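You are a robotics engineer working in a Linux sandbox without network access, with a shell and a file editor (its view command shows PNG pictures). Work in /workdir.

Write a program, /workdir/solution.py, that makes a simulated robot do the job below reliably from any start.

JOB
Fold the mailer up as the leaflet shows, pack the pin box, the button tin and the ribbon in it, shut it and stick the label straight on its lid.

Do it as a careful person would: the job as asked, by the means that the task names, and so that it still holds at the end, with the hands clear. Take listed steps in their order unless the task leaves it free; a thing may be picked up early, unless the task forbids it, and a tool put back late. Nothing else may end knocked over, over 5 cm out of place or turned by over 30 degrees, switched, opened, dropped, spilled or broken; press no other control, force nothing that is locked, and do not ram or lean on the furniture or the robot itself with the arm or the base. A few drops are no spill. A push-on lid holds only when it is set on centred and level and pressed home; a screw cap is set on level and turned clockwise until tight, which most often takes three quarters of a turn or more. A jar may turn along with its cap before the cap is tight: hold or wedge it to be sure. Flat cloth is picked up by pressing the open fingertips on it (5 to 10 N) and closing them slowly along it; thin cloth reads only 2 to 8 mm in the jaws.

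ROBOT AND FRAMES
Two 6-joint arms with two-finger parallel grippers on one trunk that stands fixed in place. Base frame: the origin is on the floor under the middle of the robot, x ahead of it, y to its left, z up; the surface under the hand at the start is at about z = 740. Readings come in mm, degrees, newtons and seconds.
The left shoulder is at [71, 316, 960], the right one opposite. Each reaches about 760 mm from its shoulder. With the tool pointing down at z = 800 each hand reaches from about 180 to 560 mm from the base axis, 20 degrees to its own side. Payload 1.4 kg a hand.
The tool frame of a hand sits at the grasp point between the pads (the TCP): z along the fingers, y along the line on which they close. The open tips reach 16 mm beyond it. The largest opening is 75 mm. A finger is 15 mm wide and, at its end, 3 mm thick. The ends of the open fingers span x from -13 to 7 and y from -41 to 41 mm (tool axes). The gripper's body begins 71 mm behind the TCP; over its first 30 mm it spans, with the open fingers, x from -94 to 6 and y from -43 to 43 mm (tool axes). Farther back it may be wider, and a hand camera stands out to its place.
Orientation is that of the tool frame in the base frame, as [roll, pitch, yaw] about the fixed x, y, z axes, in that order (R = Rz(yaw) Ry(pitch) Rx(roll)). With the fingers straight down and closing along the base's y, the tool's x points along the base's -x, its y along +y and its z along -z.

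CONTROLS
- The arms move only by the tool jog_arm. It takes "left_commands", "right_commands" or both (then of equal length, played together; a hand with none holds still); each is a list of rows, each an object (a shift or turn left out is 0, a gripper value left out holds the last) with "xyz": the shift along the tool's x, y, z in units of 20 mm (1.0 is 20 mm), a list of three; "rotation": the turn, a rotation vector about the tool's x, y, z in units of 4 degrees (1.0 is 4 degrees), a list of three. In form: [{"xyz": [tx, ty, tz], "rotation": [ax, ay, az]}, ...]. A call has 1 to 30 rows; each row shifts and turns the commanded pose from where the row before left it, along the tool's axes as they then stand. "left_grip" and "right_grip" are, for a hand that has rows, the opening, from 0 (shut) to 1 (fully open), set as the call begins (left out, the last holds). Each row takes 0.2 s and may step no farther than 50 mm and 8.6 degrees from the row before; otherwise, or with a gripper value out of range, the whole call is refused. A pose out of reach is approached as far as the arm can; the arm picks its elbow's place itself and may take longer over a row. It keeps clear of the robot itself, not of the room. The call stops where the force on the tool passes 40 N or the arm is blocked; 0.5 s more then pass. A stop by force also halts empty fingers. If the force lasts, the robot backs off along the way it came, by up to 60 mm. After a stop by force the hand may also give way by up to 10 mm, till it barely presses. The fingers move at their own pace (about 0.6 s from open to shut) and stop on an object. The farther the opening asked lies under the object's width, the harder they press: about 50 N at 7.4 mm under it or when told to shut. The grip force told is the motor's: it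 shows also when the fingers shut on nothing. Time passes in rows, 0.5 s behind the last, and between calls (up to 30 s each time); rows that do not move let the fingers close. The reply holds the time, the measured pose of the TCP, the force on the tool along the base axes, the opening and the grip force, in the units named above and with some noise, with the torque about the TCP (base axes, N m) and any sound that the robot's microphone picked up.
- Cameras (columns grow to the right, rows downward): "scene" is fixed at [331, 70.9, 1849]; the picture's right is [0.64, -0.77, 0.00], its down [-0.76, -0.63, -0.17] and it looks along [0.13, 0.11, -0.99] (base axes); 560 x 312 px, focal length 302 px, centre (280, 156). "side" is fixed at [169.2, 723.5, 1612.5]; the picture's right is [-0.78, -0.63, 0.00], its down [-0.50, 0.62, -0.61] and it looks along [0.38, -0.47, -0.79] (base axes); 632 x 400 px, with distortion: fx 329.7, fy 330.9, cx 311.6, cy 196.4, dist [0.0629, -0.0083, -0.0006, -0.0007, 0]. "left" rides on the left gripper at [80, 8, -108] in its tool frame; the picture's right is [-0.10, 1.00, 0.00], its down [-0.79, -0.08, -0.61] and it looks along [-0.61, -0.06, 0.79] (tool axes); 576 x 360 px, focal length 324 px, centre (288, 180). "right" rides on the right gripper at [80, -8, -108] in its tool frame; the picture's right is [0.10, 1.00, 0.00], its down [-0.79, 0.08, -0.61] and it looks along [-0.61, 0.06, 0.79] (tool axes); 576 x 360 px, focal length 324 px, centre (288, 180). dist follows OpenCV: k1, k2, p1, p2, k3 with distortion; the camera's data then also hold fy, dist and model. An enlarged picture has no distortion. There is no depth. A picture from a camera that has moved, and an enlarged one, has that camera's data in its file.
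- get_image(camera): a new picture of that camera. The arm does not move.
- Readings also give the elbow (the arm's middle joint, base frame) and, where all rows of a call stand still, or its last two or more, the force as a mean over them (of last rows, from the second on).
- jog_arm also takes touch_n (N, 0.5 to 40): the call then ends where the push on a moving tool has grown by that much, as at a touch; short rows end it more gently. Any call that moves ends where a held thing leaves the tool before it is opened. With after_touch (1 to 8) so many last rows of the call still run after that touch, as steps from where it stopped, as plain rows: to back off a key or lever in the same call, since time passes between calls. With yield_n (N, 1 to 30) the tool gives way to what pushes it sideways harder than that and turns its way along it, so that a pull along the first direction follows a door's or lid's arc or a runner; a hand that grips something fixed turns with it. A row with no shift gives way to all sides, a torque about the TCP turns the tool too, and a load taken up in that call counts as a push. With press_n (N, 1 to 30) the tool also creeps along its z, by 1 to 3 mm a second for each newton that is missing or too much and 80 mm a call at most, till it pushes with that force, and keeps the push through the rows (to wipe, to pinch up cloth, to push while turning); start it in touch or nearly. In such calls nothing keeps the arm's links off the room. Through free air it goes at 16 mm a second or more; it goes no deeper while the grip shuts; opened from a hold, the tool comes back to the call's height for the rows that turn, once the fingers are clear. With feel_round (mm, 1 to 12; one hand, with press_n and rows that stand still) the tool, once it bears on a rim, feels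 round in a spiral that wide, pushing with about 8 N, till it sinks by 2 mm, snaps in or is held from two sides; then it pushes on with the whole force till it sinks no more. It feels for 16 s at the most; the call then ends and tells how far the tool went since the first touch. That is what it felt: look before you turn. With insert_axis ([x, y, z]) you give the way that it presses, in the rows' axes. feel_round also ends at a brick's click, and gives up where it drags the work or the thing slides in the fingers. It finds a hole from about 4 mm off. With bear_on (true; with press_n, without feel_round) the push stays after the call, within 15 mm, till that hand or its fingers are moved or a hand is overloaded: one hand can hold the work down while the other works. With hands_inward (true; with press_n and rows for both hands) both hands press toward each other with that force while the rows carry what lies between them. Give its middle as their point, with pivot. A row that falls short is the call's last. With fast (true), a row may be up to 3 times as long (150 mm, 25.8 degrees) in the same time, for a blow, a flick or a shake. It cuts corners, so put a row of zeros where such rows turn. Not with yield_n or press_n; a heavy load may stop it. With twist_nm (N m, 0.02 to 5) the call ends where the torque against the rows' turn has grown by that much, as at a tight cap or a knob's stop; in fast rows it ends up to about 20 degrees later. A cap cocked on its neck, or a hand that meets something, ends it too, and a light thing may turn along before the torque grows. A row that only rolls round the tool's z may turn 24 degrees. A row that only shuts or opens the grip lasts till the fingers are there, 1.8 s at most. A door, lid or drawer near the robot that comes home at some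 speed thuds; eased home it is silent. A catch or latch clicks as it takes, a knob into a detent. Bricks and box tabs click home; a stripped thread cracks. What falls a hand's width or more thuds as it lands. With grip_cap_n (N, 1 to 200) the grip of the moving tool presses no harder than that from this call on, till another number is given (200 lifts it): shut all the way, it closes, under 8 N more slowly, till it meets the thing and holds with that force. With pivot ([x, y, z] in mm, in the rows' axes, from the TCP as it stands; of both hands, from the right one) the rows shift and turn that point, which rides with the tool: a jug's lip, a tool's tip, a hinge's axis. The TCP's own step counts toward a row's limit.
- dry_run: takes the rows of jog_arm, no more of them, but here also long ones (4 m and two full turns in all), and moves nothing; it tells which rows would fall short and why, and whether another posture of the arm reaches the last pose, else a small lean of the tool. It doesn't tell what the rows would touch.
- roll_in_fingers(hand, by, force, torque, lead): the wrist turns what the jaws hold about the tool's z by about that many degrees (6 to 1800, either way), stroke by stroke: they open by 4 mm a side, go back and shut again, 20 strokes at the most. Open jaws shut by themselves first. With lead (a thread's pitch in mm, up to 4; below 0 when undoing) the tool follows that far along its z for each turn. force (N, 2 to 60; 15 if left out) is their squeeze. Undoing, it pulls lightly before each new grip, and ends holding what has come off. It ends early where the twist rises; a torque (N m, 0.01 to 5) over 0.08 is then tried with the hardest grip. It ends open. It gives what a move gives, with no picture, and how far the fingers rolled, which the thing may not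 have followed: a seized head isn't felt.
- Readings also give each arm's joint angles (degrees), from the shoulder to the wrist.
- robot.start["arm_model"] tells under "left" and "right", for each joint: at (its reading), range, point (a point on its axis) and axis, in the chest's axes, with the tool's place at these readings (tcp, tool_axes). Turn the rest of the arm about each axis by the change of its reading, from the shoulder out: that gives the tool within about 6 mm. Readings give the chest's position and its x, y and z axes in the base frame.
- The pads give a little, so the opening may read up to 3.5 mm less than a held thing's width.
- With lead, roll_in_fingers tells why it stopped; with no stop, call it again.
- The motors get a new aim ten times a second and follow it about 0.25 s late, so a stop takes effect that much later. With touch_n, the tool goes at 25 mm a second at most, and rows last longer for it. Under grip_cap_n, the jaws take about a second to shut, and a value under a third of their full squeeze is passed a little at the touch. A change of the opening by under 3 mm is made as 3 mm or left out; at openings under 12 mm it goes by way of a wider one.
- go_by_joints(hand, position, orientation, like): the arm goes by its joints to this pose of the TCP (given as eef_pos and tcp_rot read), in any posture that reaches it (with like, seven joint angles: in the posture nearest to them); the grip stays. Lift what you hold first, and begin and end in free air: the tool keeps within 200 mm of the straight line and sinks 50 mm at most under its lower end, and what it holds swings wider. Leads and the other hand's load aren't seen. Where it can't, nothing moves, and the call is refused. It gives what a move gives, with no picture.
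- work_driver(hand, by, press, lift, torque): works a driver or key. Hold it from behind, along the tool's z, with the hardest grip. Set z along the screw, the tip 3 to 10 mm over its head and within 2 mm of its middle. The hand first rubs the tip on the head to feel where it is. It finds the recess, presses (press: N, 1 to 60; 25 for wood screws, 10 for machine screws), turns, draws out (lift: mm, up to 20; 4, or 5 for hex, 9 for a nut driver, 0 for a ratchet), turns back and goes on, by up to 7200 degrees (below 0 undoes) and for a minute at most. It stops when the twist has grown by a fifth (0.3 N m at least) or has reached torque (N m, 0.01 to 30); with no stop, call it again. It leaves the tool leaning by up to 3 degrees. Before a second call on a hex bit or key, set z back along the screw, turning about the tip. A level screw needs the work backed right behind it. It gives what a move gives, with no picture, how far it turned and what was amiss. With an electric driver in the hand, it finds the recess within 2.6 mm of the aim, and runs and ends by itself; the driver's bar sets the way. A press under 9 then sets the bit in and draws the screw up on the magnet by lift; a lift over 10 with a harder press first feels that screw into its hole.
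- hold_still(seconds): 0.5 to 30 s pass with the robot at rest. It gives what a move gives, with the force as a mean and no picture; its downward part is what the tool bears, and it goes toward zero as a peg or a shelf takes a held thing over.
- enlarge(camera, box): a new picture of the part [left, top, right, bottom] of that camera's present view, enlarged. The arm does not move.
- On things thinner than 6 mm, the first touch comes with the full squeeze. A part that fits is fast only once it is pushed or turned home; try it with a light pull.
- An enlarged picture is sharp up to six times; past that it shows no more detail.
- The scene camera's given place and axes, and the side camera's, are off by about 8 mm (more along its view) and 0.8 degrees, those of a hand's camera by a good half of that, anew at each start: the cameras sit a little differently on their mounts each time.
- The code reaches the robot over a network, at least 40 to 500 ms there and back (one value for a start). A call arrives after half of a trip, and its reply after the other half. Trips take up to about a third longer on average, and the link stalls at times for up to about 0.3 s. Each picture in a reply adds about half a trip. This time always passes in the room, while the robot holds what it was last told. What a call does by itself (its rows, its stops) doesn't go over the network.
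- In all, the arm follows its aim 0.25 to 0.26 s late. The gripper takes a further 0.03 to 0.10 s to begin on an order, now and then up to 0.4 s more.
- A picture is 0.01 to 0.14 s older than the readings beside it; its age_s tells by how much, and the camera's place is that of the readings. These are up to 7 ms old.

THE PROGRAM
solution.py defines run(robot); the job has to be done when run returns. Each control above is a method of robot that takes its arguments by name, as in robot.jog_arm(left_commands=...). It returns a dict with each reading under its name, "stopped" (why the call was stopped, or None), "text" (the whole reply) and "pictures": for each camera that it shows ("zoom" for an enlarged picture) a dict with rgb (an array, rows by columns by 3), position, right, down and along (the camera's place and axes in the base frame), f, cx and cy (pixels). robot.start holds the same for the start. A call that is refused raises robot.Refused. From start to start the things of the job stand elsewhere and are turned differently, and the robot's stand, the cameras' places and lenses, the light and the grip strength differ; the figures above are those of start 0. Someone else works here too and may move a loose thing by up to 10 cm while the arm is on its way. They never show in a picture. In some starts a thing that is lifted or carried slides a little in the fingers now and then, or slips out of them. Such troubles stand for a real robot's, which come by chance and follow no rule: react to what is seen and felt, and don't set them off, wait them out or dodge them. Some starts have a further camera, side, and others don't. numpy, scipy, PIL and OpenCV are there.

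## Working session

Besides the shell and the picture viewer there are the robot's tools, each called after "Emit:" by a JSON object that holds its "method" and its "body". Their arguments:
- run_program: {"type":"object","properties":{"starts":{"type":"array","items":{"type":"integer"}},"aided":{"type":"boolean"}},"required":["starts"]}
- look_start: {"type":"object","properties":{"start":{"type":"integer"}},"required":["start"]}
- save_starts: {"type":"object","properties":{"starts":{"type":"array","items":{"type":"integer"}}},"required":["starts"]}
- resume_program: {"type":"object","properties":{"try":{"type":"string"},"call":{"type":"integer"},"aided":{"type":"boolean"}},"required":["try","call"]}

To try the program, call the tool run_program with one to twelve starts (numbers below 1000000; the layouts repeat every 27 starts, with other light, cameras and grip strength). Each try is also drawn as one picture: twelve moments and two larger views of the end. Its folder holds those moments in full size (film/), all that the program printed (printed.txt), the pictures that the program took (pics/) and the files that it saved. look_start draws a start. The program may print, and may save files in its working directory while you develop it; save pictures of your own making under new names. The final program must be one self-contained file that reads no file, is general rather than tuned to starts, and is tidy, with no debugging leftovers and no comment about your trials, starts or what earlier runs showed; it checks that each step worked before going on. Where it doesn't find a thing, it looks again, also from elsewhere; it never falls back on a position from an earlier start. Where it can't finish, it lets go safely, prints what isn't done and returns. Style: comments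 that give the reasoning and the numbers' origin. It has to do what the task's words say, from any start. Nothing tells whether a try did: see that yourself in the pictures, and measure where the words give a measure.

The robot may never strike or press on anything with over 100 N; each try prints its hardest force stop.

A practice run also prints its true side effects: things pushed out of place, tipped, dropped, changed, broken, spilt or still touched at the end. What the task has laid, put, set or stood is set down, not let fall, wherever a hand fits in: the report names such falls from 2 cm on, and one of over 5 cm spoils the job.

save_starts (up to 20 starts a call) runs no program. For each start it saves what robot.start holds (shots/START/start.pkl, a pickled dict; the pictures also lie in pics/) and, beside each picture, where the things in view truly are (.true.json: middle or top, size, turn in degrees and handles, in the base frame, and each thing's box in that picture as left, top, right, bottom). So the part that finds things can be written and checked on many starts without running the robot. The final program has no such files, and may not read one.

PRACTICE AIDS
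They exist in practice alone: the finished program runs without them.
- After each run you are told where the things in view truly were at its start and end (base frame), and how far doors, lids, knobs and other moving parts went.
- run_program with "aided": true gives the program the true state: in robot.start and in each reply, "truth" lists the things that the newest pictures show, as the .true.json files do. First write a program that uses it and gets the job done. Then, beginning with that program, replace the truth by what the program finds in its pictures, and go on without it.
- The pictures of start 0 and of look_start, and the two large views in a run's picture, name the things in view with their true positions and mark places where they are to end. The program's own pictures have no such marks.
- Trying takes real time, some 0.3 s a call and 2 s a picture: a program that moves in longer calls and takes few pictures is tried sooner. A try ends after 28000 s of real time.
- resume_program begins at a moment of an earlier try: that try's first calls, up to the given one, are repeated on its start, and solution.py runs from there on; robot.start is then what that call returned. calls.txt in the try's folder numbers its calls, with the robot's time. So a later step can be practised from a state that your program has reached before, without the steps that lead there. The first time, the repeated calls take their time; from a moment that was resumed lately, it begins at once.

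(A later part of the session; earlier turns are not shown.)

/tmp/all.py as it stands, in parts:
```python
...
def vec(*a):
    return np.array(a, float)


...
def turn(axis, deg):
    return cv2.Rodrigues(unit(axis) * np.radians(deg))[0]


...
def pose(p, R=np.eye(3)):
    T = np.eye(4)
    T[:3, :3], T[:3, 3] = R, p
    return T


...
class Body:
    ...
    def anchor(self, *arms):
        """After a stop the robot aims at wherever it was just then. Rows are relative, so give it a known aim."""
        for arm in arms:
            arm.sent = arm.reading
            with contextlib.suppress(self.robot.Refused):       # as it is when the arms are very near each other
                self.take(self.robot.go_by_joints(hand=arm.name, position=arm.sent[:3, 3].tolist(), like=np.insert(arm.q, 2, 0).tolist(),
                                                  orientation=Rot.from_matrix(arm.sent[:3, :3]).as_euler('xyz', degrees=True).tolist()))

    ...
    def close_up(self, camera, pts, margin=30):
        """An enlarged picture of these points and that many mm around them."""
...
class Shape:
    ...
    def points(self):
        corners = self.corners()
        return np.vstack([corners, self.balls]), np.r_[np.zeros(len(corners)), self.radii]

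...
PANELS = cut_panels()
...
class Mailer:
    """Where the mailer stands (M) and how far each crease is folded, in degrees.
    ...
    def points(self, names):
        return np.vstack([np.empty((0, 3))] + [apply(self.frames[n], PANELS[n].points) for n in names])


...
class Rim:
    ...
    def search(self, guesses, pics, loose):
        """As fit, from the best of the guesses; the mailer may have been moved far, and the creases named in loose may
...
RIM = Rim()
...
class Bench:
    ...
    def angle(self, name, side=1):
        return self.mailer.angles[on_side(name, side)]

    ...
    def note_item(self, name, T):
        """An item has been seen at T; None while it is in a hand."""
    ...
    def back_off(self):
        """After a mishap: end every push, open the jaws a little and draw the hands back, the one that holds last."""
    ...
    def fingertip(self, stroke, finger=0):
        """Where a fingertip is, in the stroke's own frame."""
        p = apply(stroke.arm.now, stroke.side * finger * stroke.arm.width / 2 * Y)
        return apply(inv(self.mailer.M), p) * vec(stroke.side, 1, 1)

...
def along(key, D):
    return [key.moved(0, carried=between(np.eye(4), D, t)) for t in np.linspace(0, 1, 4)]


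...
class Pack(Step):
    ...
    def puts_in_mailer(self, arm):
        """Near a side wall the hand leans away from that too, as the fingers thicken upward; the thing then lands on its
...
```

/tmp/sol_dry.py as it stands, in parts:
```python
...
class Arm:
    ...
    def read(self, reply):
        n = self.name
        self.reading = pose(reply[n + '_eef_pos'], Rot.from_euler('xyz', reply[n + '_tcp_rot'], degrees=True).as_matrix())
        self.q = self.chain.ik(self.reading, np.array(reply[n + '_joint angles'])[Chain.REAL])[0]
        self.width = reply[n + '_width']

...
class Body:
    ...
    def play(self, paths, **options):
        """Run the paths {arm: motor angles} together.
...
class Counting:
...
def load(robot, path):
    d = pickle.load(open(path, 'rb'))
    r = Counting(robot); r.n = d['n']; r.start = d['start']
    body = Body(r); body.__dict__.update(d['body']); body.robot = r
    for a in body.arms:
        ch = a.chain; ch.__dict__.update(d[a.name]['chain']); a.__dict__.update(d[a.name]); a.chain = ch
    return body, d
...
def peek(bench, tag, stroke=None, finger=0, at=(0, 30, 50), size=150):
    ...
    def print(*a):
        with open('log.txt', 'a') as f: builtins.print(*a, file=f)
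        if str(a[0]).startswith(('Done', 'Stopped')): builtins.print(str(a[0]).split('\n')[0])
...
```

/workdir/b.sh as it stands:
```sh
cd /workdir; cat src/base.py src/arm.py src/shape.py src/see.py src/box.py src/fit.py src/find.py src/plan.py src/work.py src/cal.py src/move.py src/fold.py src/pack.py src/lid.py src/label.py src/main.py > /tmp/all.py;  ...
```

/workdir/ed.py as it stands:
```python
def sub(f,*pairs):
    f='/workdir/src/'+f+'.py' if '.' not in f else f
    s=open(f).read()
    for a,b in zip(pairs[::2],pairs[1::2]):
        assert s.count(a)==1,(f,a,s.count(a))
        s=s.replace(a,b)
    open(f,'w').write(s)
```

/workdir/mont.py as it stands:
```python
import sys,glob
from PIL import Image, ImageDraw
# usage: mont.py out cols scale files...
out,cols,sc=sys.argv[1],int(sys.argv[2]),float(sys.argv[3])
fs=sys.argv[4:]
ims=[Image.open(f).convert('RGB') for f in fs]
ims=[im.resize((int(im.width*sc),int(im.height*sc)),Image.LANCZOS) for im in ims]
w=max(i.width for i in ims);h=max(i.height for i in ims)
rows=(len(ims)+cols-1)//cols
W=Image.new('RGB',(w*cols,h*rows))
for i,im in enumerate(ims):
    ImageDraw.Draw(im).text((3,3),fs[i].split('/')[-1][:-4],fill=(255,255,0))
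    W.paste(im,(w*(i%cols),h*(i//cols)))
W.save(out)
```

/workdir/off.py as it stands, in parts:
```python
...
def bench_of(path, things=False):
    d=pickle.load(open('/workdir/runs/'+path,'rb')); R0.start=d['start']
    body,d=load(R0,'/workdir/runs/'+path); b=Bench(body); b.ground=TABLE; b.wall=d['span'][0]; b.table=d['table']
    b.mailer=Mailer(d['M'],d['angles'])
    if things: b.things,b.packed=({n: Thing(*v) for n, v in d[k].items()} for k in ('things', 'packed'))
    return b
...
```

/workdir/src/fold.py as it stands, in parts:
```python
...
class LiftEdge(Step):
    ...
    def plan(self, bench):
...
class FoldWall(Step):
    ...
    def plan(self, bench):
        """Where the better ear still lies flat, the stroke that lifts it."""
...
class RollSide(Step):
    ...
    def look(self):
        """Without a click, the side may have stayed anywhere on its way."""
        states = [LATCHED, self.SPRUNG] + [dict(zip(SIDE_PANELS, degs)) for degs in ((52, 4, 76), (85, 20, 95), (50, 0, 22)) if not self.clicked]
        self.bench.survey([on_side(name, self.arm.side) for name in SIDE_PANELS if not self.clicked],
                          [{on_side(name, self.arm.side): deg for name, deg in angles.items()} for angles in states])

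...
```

```bash
cd /workdir && sed -n '/== raise the right side #0/,/== roll the left/p' runs/109_start2072/log.txt | grep -vE "^  \([0-9]+\) (pin|button|ribbon|board)" | sed -E "s/\.[0-9]([] ,])/\1/g; s/; the commanded pose.*//; s/\(the readings.*//" | cut -c1-180 | grep -v "^  <.*[0-9] $"
```

```text
== raise the right side #0 call 799 real 2140 cpu 243
  here inf free 29 best 25 after 8
  * move [401. 227.] -110 x1 right 1 {u: 35, tilt: 26} 
  [814] held [ 35.  -49.   40] tip [ 33 -49  40] w 2 f [-0  0.  -1]: F=89 B=82 rfe=87 lfe=90 rbe=84 lbe=84 | M -1 0 0 @ [380.  54.] 
  <823> 0.45 at [404. 221.] -111 err 0 -0 0 | F=61 B=80 rfe=89 lfe=91 rbe=85 lbe=85 LO=48 RI=23 LI=22
  * 24 right 1 {toward: -15, tilt: 43, v: 0} trunk:4 things:4 card:3 touched:2
  * 24 left -1 {u: 25, tilt: 10} 
  [833] held [ 25.  -49.   40] tip [ 23 -48  40] w 2 f [  0  -0 -12]: F=89 B=79 rfe=87 lfe=90 rbe=84 lbe=84 LO=48 LI=23 | M -0 0 0 @ [404. 221.] 
   (842) stopped in row 14 (right hand): the force on the tool passed its limit at 47 N 
  TROUBLE an arm was stopped on its way @do>go>play self.body.play({stroke.arm: rows}, **options)
A try to raise the right side was broken off: an arm was stopped on its way.
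  <855> 0.44 at [408. 225.] -110 err 0 -0 0 | F=77 B=80 rfe=89 lfe=91 rbe=84 lbe=85 LO=48 RI=26 LI=23
== raise the right side #1 call 859 real 2274 cpu 258
  * 19 right 1 {toward: -15, tilt: 49, v: 0} trunk:4 things:2 card:3 touched:6
  * 19 left -1 {u: 45, tilt: 10} 
  [870] held [ 45.  -49.   40] tip [ 44 -48  41] w 2 f [  0   0 -14]: F=90 B=79 rfe=87 lfe=90 lbe=84 LO=47 LI=23 | M -0 -0 -0 @ [408. 225.] 
  [880] [98 -0.  43] tip [96 -0 44] w 0 f [ 0.  -0  2]: F=90 rfe=89 lfe=90 rbe=86 lbe=84 RO=78 LO=47 RI=26 | M -11 -1 1 @ [408. 224.] 
  <890> 0.47 at [411. 234.] -109 err 0 -0 0 | F=77 B=80 rfe=89 lfe=91 rbe=85 lbe=85 RO=42 LO=48 RI=28 LI=23
SAVED k11 call 891
== roll the right inner wall over #0 call 891 real 2364 cpu 262
  here inf free 8 best 16 after 25
  * move [402. 261.] -78 x1 right 1 {u: 55, tilt: 34} 
  [908] held [ 55.  -49.   40] tip [ 55 -50  39] w 2 f [-0  0 -1]: F=90 B=79 rfe=88 lfe=90 rbe=84 RO=41 RI=26 | M -0 -2 0 @ [411. 234.] 
  <916> 0.56 at [408. 257.] -79 err 0 -0 -0 | F=76 B=79 rfe=89 lfe=91 rbe=85 lbe=85 RO=42 LO=47 RI=27 LI=23
  * 20 right 1 {pitch: 44, v: 23} reach:-6 things:4 card:-0 touched:5
  * 20 left -1 {u: 55, tilt: 42} card:3 arm:9
  [929] held [ 55.  -49.   40] tip [ 55 -49  39] w 2 f [ -0   0.  -12]: F=90 B=79 rfe=88 lfe=90 lbe=84 LO=47 LI=23 | M -0 -0 -0 @ [408. 257.] 
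   (937) stopped in row 3 (right hand): the held thing left the tool
  [941] in 0 tip [86 22.  26] w 15 f [-0  1 -2]: F=90 rfe=90 lfe=90 rbe=90 lbe=84 RO=90 LO=47 RT=49 RI=122 | M -0 0 0 @ [407. 257.] 
  [943] pressed tip [83 22.  17] w 14 f [  0   1 -16]: F=90 rfe=90 lfe=90 rbe=90 lbe=84 RO=90 LO=47 RT=66 RI=110 | M -0 0 0 @ [407. 257.] 
   (948) stopped in row 7 (right hand): the held thing left the tool
  [953] 15 tip [83.  27 18] w 16 f [ 6 -6.  -5]: F=91 rfe=90 lfe=90 rbe=90 lbe=84 RO=90 LO=47 RT=70 RI=110 | M -6 5 0 tilt 2 @ [407. 257.] 
   (954) stopped in row 4 (right hand): the held thing left the tool
  [959] in 0 tip [95 13  9] w 14 f [ 10 -16  24]: F=89 rfe=90 lfe=90 rbe=90 lbe=84 RO=90 LO=47 RT=63 RI=117 | M -0 0 0 @ [412. 264.] 
  [961] in 4 tip [90 21 11. ] w 14 f [ 11 -17  24]: F=89 rfe=90 lfe=90 rbe=89 lbe=84 RO=90 LO=47 RT=64 RI=111 | M -0 0 0 @ [412. 264.] 
  [963] pressed tip [84 18 12] w 15 f [ 7 -9 -2]: F=89 rfe=89 lfe=90 rbe=89 lbe=84 RO=90 LO=47 RT=71 RI=105 | M -0 -0 0 @ [412. 264.] 
   (966) stopped in row 1 (right hand): the held thing left the tool
   (968) stopped (right hand): the held thing left the tool
   (971) stopped in row 5 (right hand): the held thing left the tool
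  TROUBLE the right arm cannot reach its work @do>latch>go>rows rows = self.rows(stroke, keys, mm, deg)
A try to roll the right inner wall over was broken off: the right arm cannot reach its work.
  <985> 0.54 at [416. 271.] -80 err -0 0 0 | F=77(80) B=80 rfe=89 lfe=91 rbe=85(88) lbe=85 RO=52(85) LO=46 RT=44(41) RI=68(86) LI=23
== roll the right inner wall over #1 call 992 real 2645 cpu 279
  here inf free 11 best 13 after 6
  * move [395. 272.] -68 x1 left -1 {u: 55, tilt: 34} card:9
  [1012] held [ 55.  -49.   40] tip [ 53 -51  39. ] w 2 f [ 0 -0  1]: F=89 B=80 rfe=86 lfe=90 lbe=84 LO=46 LI=22 | M 0 -0 0 @ [416. 271.] 
  <1020> 0.51 at [395. 272.] -69 err -0 -0 -0 | F=77 B=80 rfe=89(86) lfe=91 rbe=85 lbe=85 RO=52 LO=46 RT=44 RI=68 LI=23
  * 14 right 1 {pitch: 38, v: 23} reach:-3 card:-0 touched:5
  * 14 left -1 {u: 55, tilt: 42} card:4
  [1033] held [ 55.  -49.   40] tip [ 55 -50  40. ] w 2 f [  0  -0 -11]: F=90 B=80 rfe=86 lfe=90 lbe=84 LO=46 LI=22 | M 0 -1 0 @ [395. 272.] 
  [1042] in 0 tip [82 40 70] w 16 f [-3.   4 -9]: F=90 rfe=95 lfe=90 rbe=132 lbe=84 RO=91 LO=46 RT=16 RI=101 | M -0 0 1 @ [395. 273.] 
  [1044] pressed tip [80 42 71] w 16 f [ -4   6 -27]: F=90 rfe=100 lfe=90 rbe=132 lbe=85 RO=91 LO=46 RT=23 RI=95 | M -0 0 1 @ [395. 273.] 
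  [1051] 15 tip [85 45.  69] w 15 f [  0   1.  -25]: F=90 rfe=89 lfe=90 rbe=89 lbe=84 RO=87 LO=46 RT=40 RI=104 | M -0 0 1 @ [395. 273.] 
  [1054] in 0 tip [86 29 20] w 14 f [  9.  -20  21]: F=90 rfe=90 lfe=90 rbe=90 lbe=84 RO=90 LO=46 RT=50 RI=123 | M -0 0 0 @ [395. 274.] 
  [1056] pressed tip [82 28 13] w 14 f [  5 -12  -4]: F=90 rfe=89 lfe=90 rbe=89 lbe=84 RO=90 LO=46 RT=71 RI=105 | M -0 0 0 @ [395. 274.] 
   (1059) stopped in row 3 (right hand): the held thing left the tool
  [1066] 18 tip [85 31 17] w 13 f [ 4 -3.  -9]: F=90 rfe=90 lfe=90 rbe=90 lbe=84 RO=90 LO=46 RT=72 RI=108 | M -2 3 0 @ [395. 274.] 
  [1069] in 0 tip [91 17  9] w 15 f [  8 -19  22]: F=90 rfe=90 lfe=90 rbe=89 lbe=84 RO=90 LO=46 RT=70 RI=108 | M -1 -0 0 @ [399. 277.] 
   (1070) stopped in row 2 (left hand): the force on the tool passed its limit at 40 N 
  [1074] in 4 tip [89 18  9] w 15 f [  8 -17  22]: F=90 rfe=89 lfe=90 rbe=89 lbe=84 RO=90 LO=46 RT=66 RI=109 | M -0 0 0 @ [398. 277.] 
  [1076] in 8 tip [89 23 10] w 15 f [  9 -19  23]: F=90 rfe=89 lfe=90 rbe=89 lbe=84 RO=90 LO=46 RT=68 RI=107 | M -0 0 0 @ [398. 277.] 
  [1078] pressed tip [82 22 13] w 15 f [  6 -12  -4]: F=90 rfe=90 lfe=90 rbe=90 lbe=84 RO=90 LO=46 RT=71 RI=104 | M -0 0 0 @ [398. 277.] 
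   (1079) stopped in row 6 (left hand): the force on the tool passed its limit at 40 N 
   (1083) heard: click
  [1084] 20 tip [85 27 15] w 14 f [  6 -12  -6]: F=90 rfe=90 lfe=90 rbe=90 lbe=84 RO=90 LO=46 RT=85 RI=96 | M -1 0 0 @ [398. 277.] heard: click
  [1086] level tip [86 26 13. ] w 14 f [  7 -14  -5. ]: F=90 rfe=89 lfe=90 rbe=89 lbe=84 RO=90 LO=46 RT=96 RI=85 | M -1 0 0 @ [398. 277.] heard: click
   (1087) stopped in row 5 (left hand): the force on the tool passed its limit at 40 N 
  <1100> 0.56 at [397. 278.] -68 err -0 -0 -0 | F=90 B=89 rfe=90 lfe=91 rbe=90 lbe=85 RO=91 LO=46 RT=90(93) RI=90(86) LI=23
SAVED k12 call 1101
== roll the left inner wall over #0 call 1101 real 2964 cpu 290
```

```bash
cd /workdir && for s in 2026 2104; do echo "--- $s"; grep -E "^== |board scene|board left|\* move|^  <.*\|" runs/109_start$s/log.txt | sed -E 's/ real.*//; s/ by \[.*//; s/ err [-0-9. ]*\|/ |/' | cut -c1-110 | head -42; done
```

```text
--- 2026
  (78) board scene 0.41 at [513. 268. 740.]
== fold up the back wall #0 call 79
  <98> 0.73 at [305. -48.] -77 | lbe=34(31)
== fold up the back wall #1 call 98
  <114> 0.66 at [298. -55.] -80 | B=40 lbe=33
== fold up the back wall #2 call 114
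  (118) board scene 0.25 at [507. 272. 740.]
  * move [369. 103.] -82 x0.6 left 1 {u: -124, toward: 180, tilt: 15} 
  * move [369. 103.] -82 x0.6 right 1 {u: 124, toward: 0, tilt: 30} things:7
  <151> 0.54 at [331.  19.] -79 | B=37 lbe=32
  * move [369. 103.] -82 x1.0 left 1 {u: -124, toward: 180, tilt: 15} 
  * move [369. 103.] -82 x1.0 right 1 {u: 124, toward: 0, tilt: 15} arm:7
  <183> 0.50 at [358.  72.] -80 | B=35 lbe=30(27)
  * move [369. 103.] -82 x1.0 left 1 {u: -124, toward: 180, tilt: 0} 
  * move [369. 103.] -82 x1.0 right 1 {u: 124, toward: 0, tilt: 15} 
  <211> 0.53 at [365.  89.] -81 | B=35 lbe=29
  <230> 0.56 at [355.  90.] -86 | B=87 rbe=-21 lbe=-10
== lift the right inner wall #0 call 231
  (235) board scene 0.32 at [518. 263. 740.]
  * move [410.  89.] -84 x1.0 left 1 {u: -124, toward: 0, tilt: 0} card:9
  * move [410.  89.] -84 x1.0 right 1 {u: 124, toward: 0, tilt: 30} card:9
  <270> 0.56 at [398.  90.] -85 | B=83 rbe=-21 lbe=-10
  <287> 0.54 at [398.  92.] -85 | B=82 rbe=-21 lbe=-10 RI=21
== lift the left inner wall #0 call 288
  <308> 0.55 at [398.  90.] -85 | B=82 lfe=3 rbe=-21 lbe=-10 RI=21 LI=21
== fold up the front wall #0 call 309
  <326> 0.55 at [399.  91.] -85 | B=81 rfe=23(20) rbe=-21 lbe=-10 RI=21 LI=21
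== fold up the front wall #1 call 326
  <347> 0.50 at [399. 109.] -86 | F=67 B=81 rfe=15 rbe=-22 lbe=-10 RI=22 LI=21
== fold up the back wall #0 call 348
  <369> 0.53 at [365.  86.] -70 | F=66 B=89 rfe=15 rbe=-18 lbe=-18 RI=22 LI=21
  <373> 0.56 at [365.  87.] -70 | F=65 B=89 rfe=15 rbe=-17 lbe=-18 RI=21 LI=21
== fold in the right front ear #0 call 374
  <407> 0.54 at [365.  87.] -69 | F=65 B=88 rfe=88 rbe=-18 lbe=-18 RI=21 LI=21
== fold in the right back ear #0 call 408
  <446> 0.53 at [365.  86.] -70 | F=65 B=89 rfe=88 rbe=89 lbe=-18 RI=21 LI=21
== fold in the left front ear #0 call 447
  (454) board scene 0.27 at [535. 273. 740.]
  * move [398.  27.] -89 x1.0 right 1 {u: 55, tilt: 34} 
  <474> 0.48 at [399.  25.] -89 | F=66 B=86 rfe=89 rbe=89 lbe=-19 RI=21 LI=21
  <504> 0.51 at [398.  23.] -89 | F=66 B=86 rfe=89 lfe=89 rbe=89 lbe=-19 RI=20(23) LI=21
== fold in the left back ear #0 call 505
--- 2104
  (128) board scene 0.47 at [560. 230. 740.]
== fold up the back wall #0 call 129
  <151> 0.68 at [309. -28.] -106 | lbe=31
== fold up the back wall #1 call 151
  <172> 0.65 at [300. -35.] -108 | B=29 lbe=30
== fold up the back wall #2 call 172
  <193> 0.64 at [289. -31.] -109 | B=84 rbe=-10 lbe=-7
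== lift the right inner wall #0 call 194
  (198) board scene 0.50 at [559. 230. 740.]
  * move [429.  73.] -82 x0.6 left 1 {u: -124, toward: 0, tilt: -15} 
  * move [429.  73.] -82 x0.6 right 1 {u: 124, toward: 20, tilt: 0} card:10 aimtrunk:10
  <231> 0.63 at [354.  14.] -96 | B=74 rbe=-10 lbe=-8
  * move [429.  73.] -82 x1.0 left 1 {u: -124, toward: 0, tilt: 0} 
  * move [429.  73.] -82 x1.0 right 1 {u: 124, toward: 0, tilt: 15} 
  <264> 0.55 at [406.  53.] -86 | B=69 rbe=-11 lbe=-8
  * move [429.  73.] -82 x1.0 left 1 {u: -124, toward: 0, tilt: 0} 
  * move [429.  73.] -82 x1.0 right 1 {u: 124, toward: 0, tilt: 0} arm:10
  <299> 0.57 at [420.  65.] -84 | B=69 rbe=-11 lbe=-7
  <319> 0.60 at [420.  64.] -84 | B=69 rbe=-11 lbe=-7 RI=23
== lift the left inner wall #0 call 320
  <338> 0.60 at [420.  64.] -84 | B=69 rbe=-11 lbe=-7 RI=22 LI=20
== fold up the front wall #0 call 339
  <360> 0.60 at [421.  70.] -85 | B=69 rfe=32(29) rbe=-11 lbe=-7 RI=23 LI=20
== fold up the front wall #1 call 360
  <381> 0.52 at [407.  93.] -81 | F=71 B=72 rfe=14 rbe=-11 lbe=-7 RI=24 LI=20
== fold up the back wall #0 call 382
  <403> 0.50 at [372. 107.] -102 | F=71 B=88 rfe=15 rbe=-17 lbe=-9 RI=23 LI=20
  <406> 0.56 at [372. 107.] -102 | F=70 B=88 rfe=15 rbe=-17 lbe=-8 RI=23 LI=20
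== fold in the right front ear #0 call 407
  (414) board scene 0.51 at [582. 231. 740.]
  * move [410. 119.] -99 x1.0 left -1 {u: 55, tilt: 34} 
  <431> 0.57 at [408. 120.] -98 | F=71 B=87 rfe=15 rbe=-18 lbe=-8 RI=23 LI=20
  <465> 0.58 at [409. 119.] -98 | F=71 B=86 rfe=85 rbe=-18 lbe=-8 RI=22 LI=20
== fold in the right back ear #0 call 466
  (473) board scene 0.31 at [584. 230. 740.]
  * move [428.  57.] -89 x1.0 left -1 {u: 55, tilt: 34} 
  <495> 0.44 at [437.  61.] -89 | F=71 B=82 rfe=85 rbe=-18 lbe=-9 RI=22 LI=20
  * move [408.  59.] -82 x1.0 left -1 {u: 55, tilt: 34} 
  <516> 0.46 at [416.  61.] -82 | F=71 B=81 rfe=85 rbe=-19 lbe=-8 RI=22 LI=20
  <552> 0.46 at [417.  60.] -82 | F=72 B=79 rfe=84 rbe=88 lbe=-9 RI=22 LI=19
== fold in the left front ear #0 call 553
  <582> 0.47 at [417.  61.] -81 | F=72 B=80 rfe=83 lfe=88 rbe=88 lbe=-9 RI=22 LI=19
```

```bash
cd /workdir && cat > /tmp/e.py <<'E'
from ed import sub
sub('arm', '''        Card that springs out of the jaws stops a call, and so may the jolt when it gives under a push; then go on."""
        n, first, jolts = max(map(len, paths.values())), 0, 0''',
'''        A call also ends when card springs out of the jaws, at the jolt when it gives under a push, or at a row that
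        falls short by under 5 mm and 5 degrees; then go on."""
        n, first, jolts = max(map(len, paths.values())), 0, 0''',
'''            stop = re.search(r'row (\\d+) \\((\\w+) hand\\): the (held thing|force)', reply['text'])
            jolts += bool(stop) and stop[3] == 'force'
            if stop and (stop[3] != 'force' or jolts < 3 and np.linalg.norm(getattr(self, stop[2]).push) > 10):
                self.anchor(*self.arms)
                paths = {arm: paths.get(arm, [arm.aim_q]) for arm in self.arms}
                last, n = first + int(stop[1]) - 1, n + 2
''', '''            sprung, jolt, short = (re.search(r'row (\\d+)' + what, reply['text']) for what in (
                r' \\(\\w+ hand\\): the held thing', r' \\((\\w+) hand\\): the force', r": the arm can't .* by [0-4]\\.\\d mm and [0-4]\\."))
            jolts += bool(jolt or short)
            stop = sprung or jolts < 3 and (short or jolt and np.linalg.norm(getattr(self, jolt[2]).push) > 10 and jolt)
            if stop:
                self.anchor(*self.arms)
                paths = {arm: paths.get(arm, [arm.aim_q]) for arm in self.arms}
                last, n = first + int(stop[1]) - (stop is not short), n + 2
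''')
sub('fold', '''            if self.bench.fingertip(stroke)[1] > 20:
                return
''', '''            _, v, height = self.bench.fingertip(stroke)
            if height > 33:         # 15 mm above its aim, so it stands on the card
                break
            if v > 20:
                return
''')
E
PYTHONPATH=. python3 /tmp/e.py; grep -h "\] in [0-9]" runs/109*/log.txt | awk '{for(i=1;i<=NF;i++) if($i=="w"){z=$(i-1); if(z=="]") z=$(i-2); gsub(/\]/,"",z); print int(z)}}' | sort -n | uniq -c | tr '\n' ' '
cat > exp.py <<'E'
RESUME = '109_start2053/k13.pkl'; SURVEY = 978
def advance(bench, steps):
    bench.mailer = Mailer(*[pickle.load(open('/workdir/runs/' + RESUME, 'rb'))[k] for k in ('M', 'angles')])
    st = steps[0]; arm = bench.body.left
    bench.note_item('pin box', None)
    _, put = bench.plan(st.puts_in_mailer(arm))
    peek(bench, 'start', put, size=110)
    bench.back_off()
    peek(bench, 'backed', put, size=110); bench.body.close_up('right', bench.mailer.points(PANELS)); bench.body.close_up('left', bench.mailer.points(PANELS))
    steps.clear()
E
sh b.sh
```

```text
      3 9       1 10       1 11       1 12       3 13       3 14       4 15       1 16       4 17       6 18       3 19       4 20       1 21       5 22       2 23       3 26       1 27       1 40       1 70 
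```

Emit:
{"method": "resume_program", "body": {"try": "109_start2053", "call": 991, "aided": true}}

```text
start 2053: the program ran to its end; ended at 2082 s after 11 calls; force stops 0; side effects: none; picture: runs/110_start2053/film.png
truly, at the start (base frame, mm): mailer middle [318.0, -38.0, 741.0], turned -77.0 degrees; pin box middle [526.0, 271.0, 756.0], turned 11.0 degrees; mailer inside top [322.0, -38.0, 743.0], turned -77.0 degrees; button tin middle [533.0, 193.0, 756.0], turned -7.0 degrees; ribbon middle [519.0, 349.0, 756.0], turned 25.0 degrees; label middle [453.0, -290.0, 815.0], turned -70.0 degrees; mailer front wall middle [241.0, -57.0, 741.0], turned to 0.0 degrees (shut 90.0, open 0.0); mailer right front ear middle [268.0, -165.0, 741.0], turned to -0.0 degrees (shut 90.0, open 0.0); mailer right outer wall middle [347.0, -159.0, 741.0], turned to -0.0 degrees (shut 90.0, open 0.0); mailer right wall top middle [355.0, -192.0, 741.0], turned to -0.0 degrees (shut 90.0, open 0.0); mailer right inner wall middle [362.0, -224.0, 741.0], turned to -0.0 degrees (shut 90.0, open 0.0); mailer back wall middle [396.0, -20.0, 741.0], turned to -0.0 degrees (shut 90.0, open 0.0); mailer left front ear middle [217.0, 52.0, 741.0], turned to -0.0 degrees (shut 90.0, open 0.0); mailer right back ear middle [420.0, -129.0, 741.0], turned to 0.0 degrees (shut 90.0, open 0.0); mailer left outer wall middle [290.0, 82.0, 741.0], turned to -0.0 degrees (shut 90.0, open 0.0); mailer left wall top middle [282.0, 115.0, 741.0], turned to -0.0 degrees (shut 90.0, open 0.0)
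truly, at the end (base frame, mm): mailer middle [364.0, 1.0, 741.0], turned -89.0 degrees; pin box middle [359.0, -27.0, 751.0], turned -8.0 degrees; mailer inside top [368.0, 1.0, 743.0], turned -89.0 degrees; button tin middle [533.0, 193.0, 756.0], turned -7.0 degrees; ribbon middle [519.0, 348.0, 756.0], turned 25.0 degrees; label middle [453.0, -290.0, 815.0], turned -70.0 degrees; mailer front wall middle [315.0, 1.0, 772.0], turned to 89.0 degrees (shut 90.0, open 0.0); mailer right wall top middle [365.0, -89.0, 802.0], turned to 94.2 degrees (shut 90.0, open 0.0); mailer lid middle [415.0, 2.0, 850.0], turned to -1.0 degrees (shut 90.0, open 0.0); mailer back wall middle [413.0, 2.0, 772.0], turned to 89.4 degrees (shut 90.0, open 0.0); mailer right inner wall middle [365.0, -85.0, 772.0], turned to 85.1 degrees (shut 90.0, open 0.0); mailer right front ear middle [337.0, -89.0, 771.0], turned to 89.4 degrees (shut 90.0, open 0.0); mailer right outer wall middle [365.0, -92.0, 772.0], turned to 89.6 degrees (shut 90.0, open 0.0); mailer right back ear middle [393.0, -89.0, 771.0], turned to 89.4 degrees (shut 90.0, open 0.0); mailer left wall top middle [363.0, 91.0, 802.0], turned to 93.4 degrees (shut 90.0, open 0.0); mailer right lid wing middle [417.0, -103.0, 850.0], turned to -1.2 degrees (shut 90.0, open 0.0)
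truly, parts that move: mailer front wall turns from 90 (shut) to 0 (open) degrees: 0 at the start, 0 to 123.6 on the way, 89 at the end; mailer right front ear turns from 90 (shut) to 0 (open) degrees: -0 at the start, -4.9 to 144.8 on the way, 89.4 at the end; mailer right outer wall turns from 90 (shut) to 0 (open) degrees: -0 at the start, -0.1 to 90.5 on the way, 89.6 at the end; mailer right wall top turns from 90 (shut) to 0 (open) degrees: -0 at the start, -0 to 95 on the way, 94.2 at the end; mailer right inner wall turns from 90 (shut) to 0 (open) degrees: -0 at the start, -0.2 to 107 on the way, 85.1 at the end; mailer back wall turns from 90 (shut) to 0 (open) degrees: -0 at the start, -0 to 152.1 on the way, 89.4 at the end; mailer left front ear turns from 90 (shut) to 0 (open) degrees: -0 at the start, -0 to 150.2 on the way, 89.4 at the end; mailer right back ear turns from 90 (shut) to 0 (open) degrees: 0 at the start, -23.3 to 145.7 on the way, 89.4 at the end
Done: the mailer is folded, packed, shut and labelled.
```

```bash
cd /workdir; cat runs/110_start2053/log.txt | cut -c1-200; ls runs/110_start2053/pics/*.png | tail -5; python3 mont.py m1.png 2 1 $(ls runs/110_start2053/pics/*.png | sort -t/ -k4 -n | tail -4)
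```

```text
SAVED k13 call 982
  [983] start tip [51.6  3.4 17.9] w 35.0 f [0. 0. 0.]: F=90 B=89 rfe=89 rbe=89 RO=90 RT=94 RI=85 LI=86 | M 4.3 9.5 -2.7 @ [376.  11.] heard: click
  [986] backed tip [ 38.6 -26.8  63.9] w 54.6 f [-1.5 -1.1  3.4]: F=88 B=90 rfe=89 rbe=89 RO=89 RT=94 RI=85 LI=86 | M -12.7 -19.7 -4.1 tilt 1 @ [376.  11.] heard: click
SAVED k22 call 989
Done: the mailer is folded, packed, shut and labelled.
runs/110_start2053/pics/1062_zoom.png
runs/110_start2053/pics/1065_zoom.png
runs/110_start2053/pics/1067_zoom.png
runs/110_start2053/pics/1068_zoom.png
```

View /workdir/m1.png

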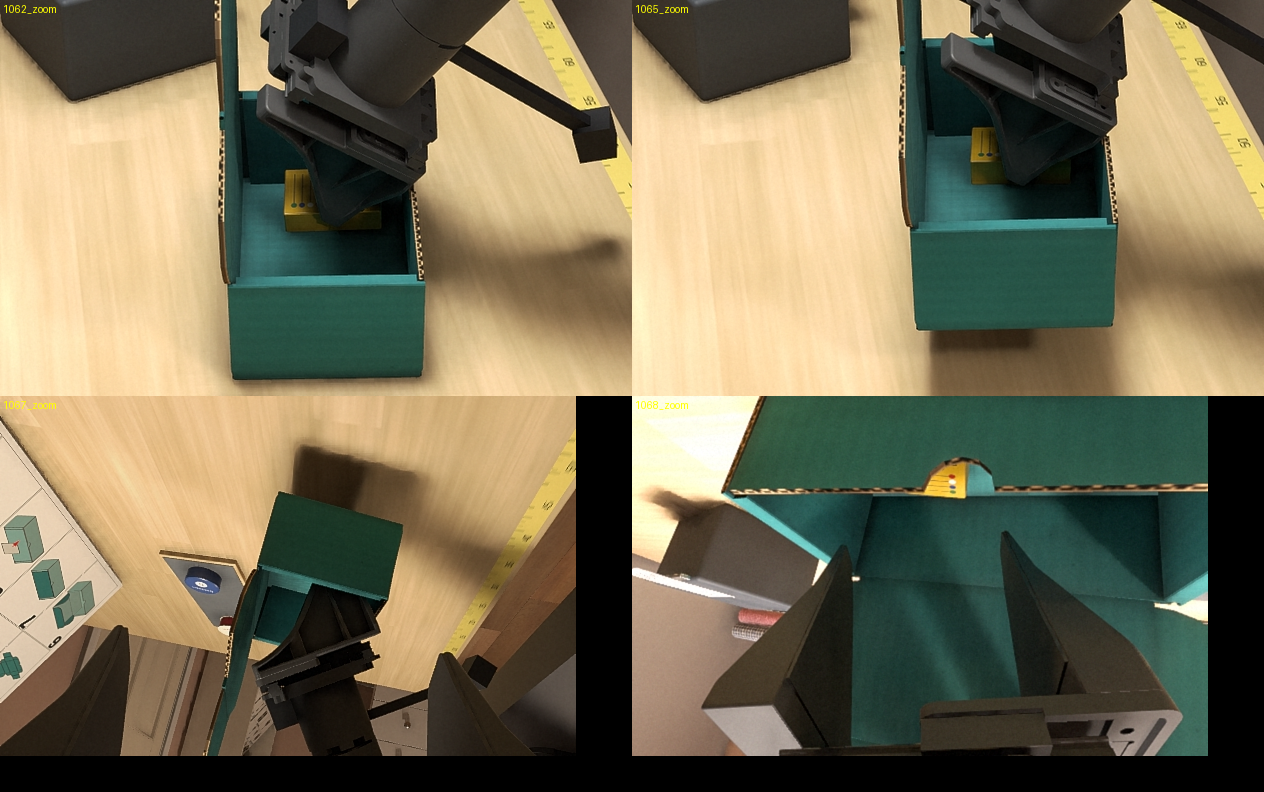

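```bash
cd /workdir && cat > /tmp/e.py <<'E'
from ed import sub
sub('work', '''    def expect(self, angles, side=1):
''', '''    @property
    def latched(self):
        return min(self.angle('right wall top', side) for side in (1, -1)) > 70

    def expect(self, angles, side=1):
''',
'''                locked = min(self.angle('right wall top', side) for side in (1, -1)) > 70
                loose = [name for name in RIM.names[1:] if not locked or''', '''                loose = [name for name in RIM.names[1:] if not self.latched or''',
'''                    arm.grip = min(1, (arm.width + 14 * (arm.width > 1)) / 75)
''', '''                    # Fingers that spread in the mailer wedge between its thumb notch and a side wall, and take it along.
                    wider = 0 if arm.width < 1 else 4 if self.latched and arm.width > 30 else 14
                    arm.grip = min(1, (arm.width + wider) / 75)
''')
E
PYTHONPATH=. python3 /tmp/e.py
cat > exp.py <<'E'
RESUME = '109_start2053/k13.pkl'; SURVEY = 978
def advance(bench, steps):
    bench.mailer = Mailer(*[pickle.load(open('/workdir/runs/' + RESUME, 'rb'))[k] for k in ('M', 'angles')])
    st = steps[0]; arm = bench.body.left; arm.grip = 0
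    bench.note_item('pin box', None)
    _, put = bench.plan(st.puts_in_mailer(arm))
    st.likely = {'pin box': bench.mailer.M @ pose(vec(48, -5, 3), turn(Z, 90))}
    bench.back_off()
    peek(bench, 'backed', put, size=110)
    st.look()
    steps.clear()
E
sh b.sh
```

```text
(no output)
```

Emit:
{"method": "resume_program", "body": {"try": "109_start2053", "call": 991, "aided": true}}

```text
start 2053: the program ran to its end; ended at 2103 s after 19 calls; force stops 0; side effects: none; picture: runs/111_start2053/film.png
truly, at the start (base frame, mm): mailer middle [318.0, -38.0, 741.0], turned -77.0 degrees; pin box middle [526.0, 271.0, 756.0], turned 11.0 degrees; mailer inside top [322.0, -38.0, 743.0], turned -77.0 degrees; button tin middle [533.0, 193.0, 756.0], turned -7.0 degrees; ribbon middle [519.0, 349.0, 756.0], turned 25.0 degrees; label middle [453.0, -290.0, 815.0], turned -70.0 degrees; mailer front wall middle [241.0, -57.0, 741.0], turned to 0.0 degrees (shut 90.0, open 0.0); mailer right front ear middle [268.0, -165.0, 741.0], turned to -0.0 degrees (shut 90.0, open 0.0); mailer right outer wall middle [347.0, -159.0, 741.0], turned to -0.0 degrees (shut 90.0, open 0.0); mailer right wall top middle [355.0, -192.0, 741.0], turned to -0.0 degrees (shut 90.0, open 0.0); mailer right inner wall middle [362.0, -224.0, 741.0], turned to -0.0 degrees (shut 90.0, open 0.0); mailer back wall middle [396.0, -20.0, 741.0], turned to -0.0 degrees (shut 90.0, open 0.0); mailer left front ear middle [217.0, 52.0, 741.0], turned to -0.0 degrees (shut 90.0, open 0.0); mailer right back ear middle [420.0, -129.0, 741.0], turned to 0.0 degrees (shut 90.0, open 0.0); mailer left outer wall middle [290.0, 82.0, 741.0], turned to -0.0 degrees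 (shut 90.0, open 0.0); mailer left wall top middle [282.0, 115.0, 741.0], turned to -0.0 degrees (shut 90.0, open 0.0)
truly, at the end (base frame, mm): mailer middle [398.0, 8.0, 741.0], turned -99.0 degrees; pin box middle [383.0, -40.0, 751.0], turned -11.0 degrees; mailer inside top [402.0, 8.0, 743.0], turned -99.0 degrees; button tin middle [533.0, 193.0, 756.0], turned -7.0 degrees; ribbon middle [519.0, 348.0, 756.0], turned 25.0 degrees; label middle [453.0, -290.0, 815.0], turned -70.0 degrees; mailer tuck flap middle [448.0, 0.0, 924.0], turned to -0.0 degrees (shut 90.0, open 0.0); mailer lid middle [447.0, 0.0, 850.0], turned to 0.1 degrees (shut 90.0, open 0.0); mailer front wall middle [349.0, 16.0, 772.0], turned to 90.0 degrees (shut 90.0, open 0.0); mailer right wall top middle [383.0, -81.0, 802.0], turned to 94.2 degrees (shut 90.0, open 0.0); mailer right lid wing middle [430.0, -103.0, 850.0], turned to -1.2 degrees (shut 90.0, open 0.0); mailer right front ear middle [356.0, -76.0, 771.0], turned to 89.4 degrees (shut 90.0, open 0.0); mailer right inner wall middle [384.0, -77.0, 772.0], turned to 85.1 degrees (shut 90.0, open 0.0); mailer right outer wall middle [382.0, -84.0, 772.0], turned to 89.6 degrees (shut 90.0, open 0.0); mailer left wall top middle [413.0, 97.0, 802.0], turned to 93.4 degrees (shut 90.0, open 0.0); mailer back wall middle [446.0, 0.0, 772.0], turned to 89.4 degrees (shut 90.0, open 0.0)
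truly, parts that move: mailer front wall turns from 90 (shut) to 0 (open) degrees: 0 at the start, 0 to 90 on the way, 90 at the end; mailer right front ear turns from 90 (shut) to 0 (open) degrees: -0 at the start, -0 to 89.4 on the way, 89.4 at the end; mailer right outer wall turns from 90 (shut) to 0 (open) degrees: -0 at the start, -0 to 89.6 on the way, 89.6 at the end; mailer right wall top turns from 90 (shut) to 0 (open) degrees: -0 at the start, -0 to 94.2 on the way, 94.2 at the end; mailer right inner wall turns from 90 (shut) to 0 (open) degrees: -0 at the start, -0 to 85.1 on the way, 85.1 at the end; mailer back wall turns from 90 (shut) to 0 (open) degrees: -0 at the start, -0 to 89.4 on the way, 89.4 at the end; mailer left front ear turns from 90 (shut) to 0 (open) degrees: -0 at the start, -0 to 89.4 on the way, 89.4 at the end; mailer right back ear turns from 90 (shut) to 0 (open) degrees: 0 at the start, 0 to 89.4 on the way, 89.4 at the end
Done: the mailer is folded, packed, shut and labelled.
```

```bash
cd /workdir; cat runs/111_start2053/log.txt | cut -c1-200
```

```text
SAVED k13 call 982
  [985] backed tip [ 40.  -23.6  68.4] w 38.8 f [-0.7 -0.6  1.3]: F=90 B=89 rfe=89 rbe=89 RO=90 RT=94 LT=93 RI=85 | M 4.3 8.0 -3.0 @ [376.  11.] heard: click
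  <990> 0.51 at [384.   6.] -100 err -0.2 0.9 -0.1 | F=90 B=89 rfe=90 lfe=90 rbe=90 lbe=90 RO=90 LO=91 RT=90(94) LT=90(93) RI=90(85) LI=90(86)
  (991) button tin scene 0.64 at [520. 190. 748.] by [-0.5  0.   0. ] err [ 0.7 -0.5] 0.0
  (993) ribbon scene 0.85 at [506. 344. 748.] by [ 0.6 -1.   0. ] err [ 0.8 -1.5] -0.0
  (996) pin box right 0.66 at [367. -43. 743.] by [ 2.5 -6.3 -4.1] err [-1.6 -0.3] 0.4
SAVED k22 call 997
Done: the mailer is folded, packed, shut and labelled.
```

```bash
cd /workdir && cat > /tmp/e.py <<'E'
from ed import sub
sub('arm', '''            jolts += bool(jolt or short)
            stop = sprung or jolts < 3 and (short or jolt and np.linalg.norm(getattr(self, jolt[2]).push) > 10 and jolt)
            if stop:
''', '''            jolt = jolt if jolt and np.linalg.norm(getattr(self, jolt[2]).push) > 10 else None
            hitches += bool(jolt or short)
            stop = sprung or jolt or short
            if stop and hitches < 3:
''', "n, first, jolts = max", "n, first, hitches = max")
E
PYTHONPATH=. python3 /tmp/e.py; echo "STOP = None" > exp.py; sh b.sh; cp solution.py /tmp/sol_dry.py
cat > t61.py <<'E'
from off import *
b=bench_of('109_start2053/k13.pkl',True); body=b.body; arm=body.left
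def trial(texts,push=0):
    calls=[]
    class R:
        Refused=KeyError
        def jog_arm(s,**k):
            calls.append(len(k['left_commands'])); t=texts.pop(0) if texts else ''
            return {'text':t,'stopped':'x' if t.startswith('stopped') else None}
    body.robot=R(); body.take=lambda r:r; body.anchor=lambda *a:None; arm.push=vec(0,0,-push)
    try: body.play({arm:[arm.aim_q]*10}); print('ok',calls)
    except Trouble as t: print('trouble',calls)
S="left hand out of reach, approached as far as the arm can: row 3 (row 3: the arm can't take that pose from this posture; short by %s mm and %s degrees)"
F='stopped in row 3 (left hand): the force on the tool passed its limit at 42 N'
H='stopped in row 3 (left hand): the held thing left the tool; x'
trial([S%('0.0','3.0')]); trial([S%('12.0','3.0')]); trial([S%('2.0','13.0')]); trial([S%('0.0','3.0')]*5)
trial([F]); trial([F],15); trial([F]*4,15); trial([H]*4)
trial(["left hand out of reach, approached as far as the arm can: row 7 (row 7: the arm would meet the other arm; short by 2.0 mm and 4.0 degrees)"])
E
python3 t61.py; SEED=3 SOL=/tmp/sol_dry.py python3 dry.py 2 7; sh b.sh final; grep -c "#dev" solution.py; wc solution.py; python3 - <<'E'
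import ast,builtins,symtable
src=open('/workdir/solution.py').read(); g={}; exec(src,g)
def walk(t):
    for s in t.get_symbols():
        if s.is_global() and s.is_referenced() and s.get_name() not in g and not hasattr(builtins,s.get_name()): print('undefined',s.get_name(),t.get_name())
    for c in t.get_children(): walk(c)
walk(symtable.symtable(src,'s','exec')); print('checked')
E
grep -nE "print\(|open\(|pickle" solution.py; cp solution.py old/final_112.py; cp -r src old/src_112
```

```text
ok [10, 9]
trouble [10]
trouble [10]
trouble [10, 9, 8]
trouble [10]
ok [10, 10]
trouble [10, 10, 10]
ok [10, 10, 10, 10, 10]
trouble [10]
2: 115s calls 489 sim 1149s moves 3 tries 26 troubles 0 staged 0 
7: 140s calls 518 sim 1153s moves 7 tries 24 troubles 0 staged 0 
0
  2853  19054 148703 solution.py
undefined x top
undefined y top
undefined z top
undefined u top
undefined v top
undefined slant top
undefined camera top
checked
1932:                print(f'A try to {self.what} was broken off: {trouble}.')
2848:        print('Done: the mailer is folded, packed, shut and labelled.')
2850:        print(f'Stopped: {trouble}.\nNot done:', ', '.join(dict.fromkeys(step.what for step in steps)))
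```

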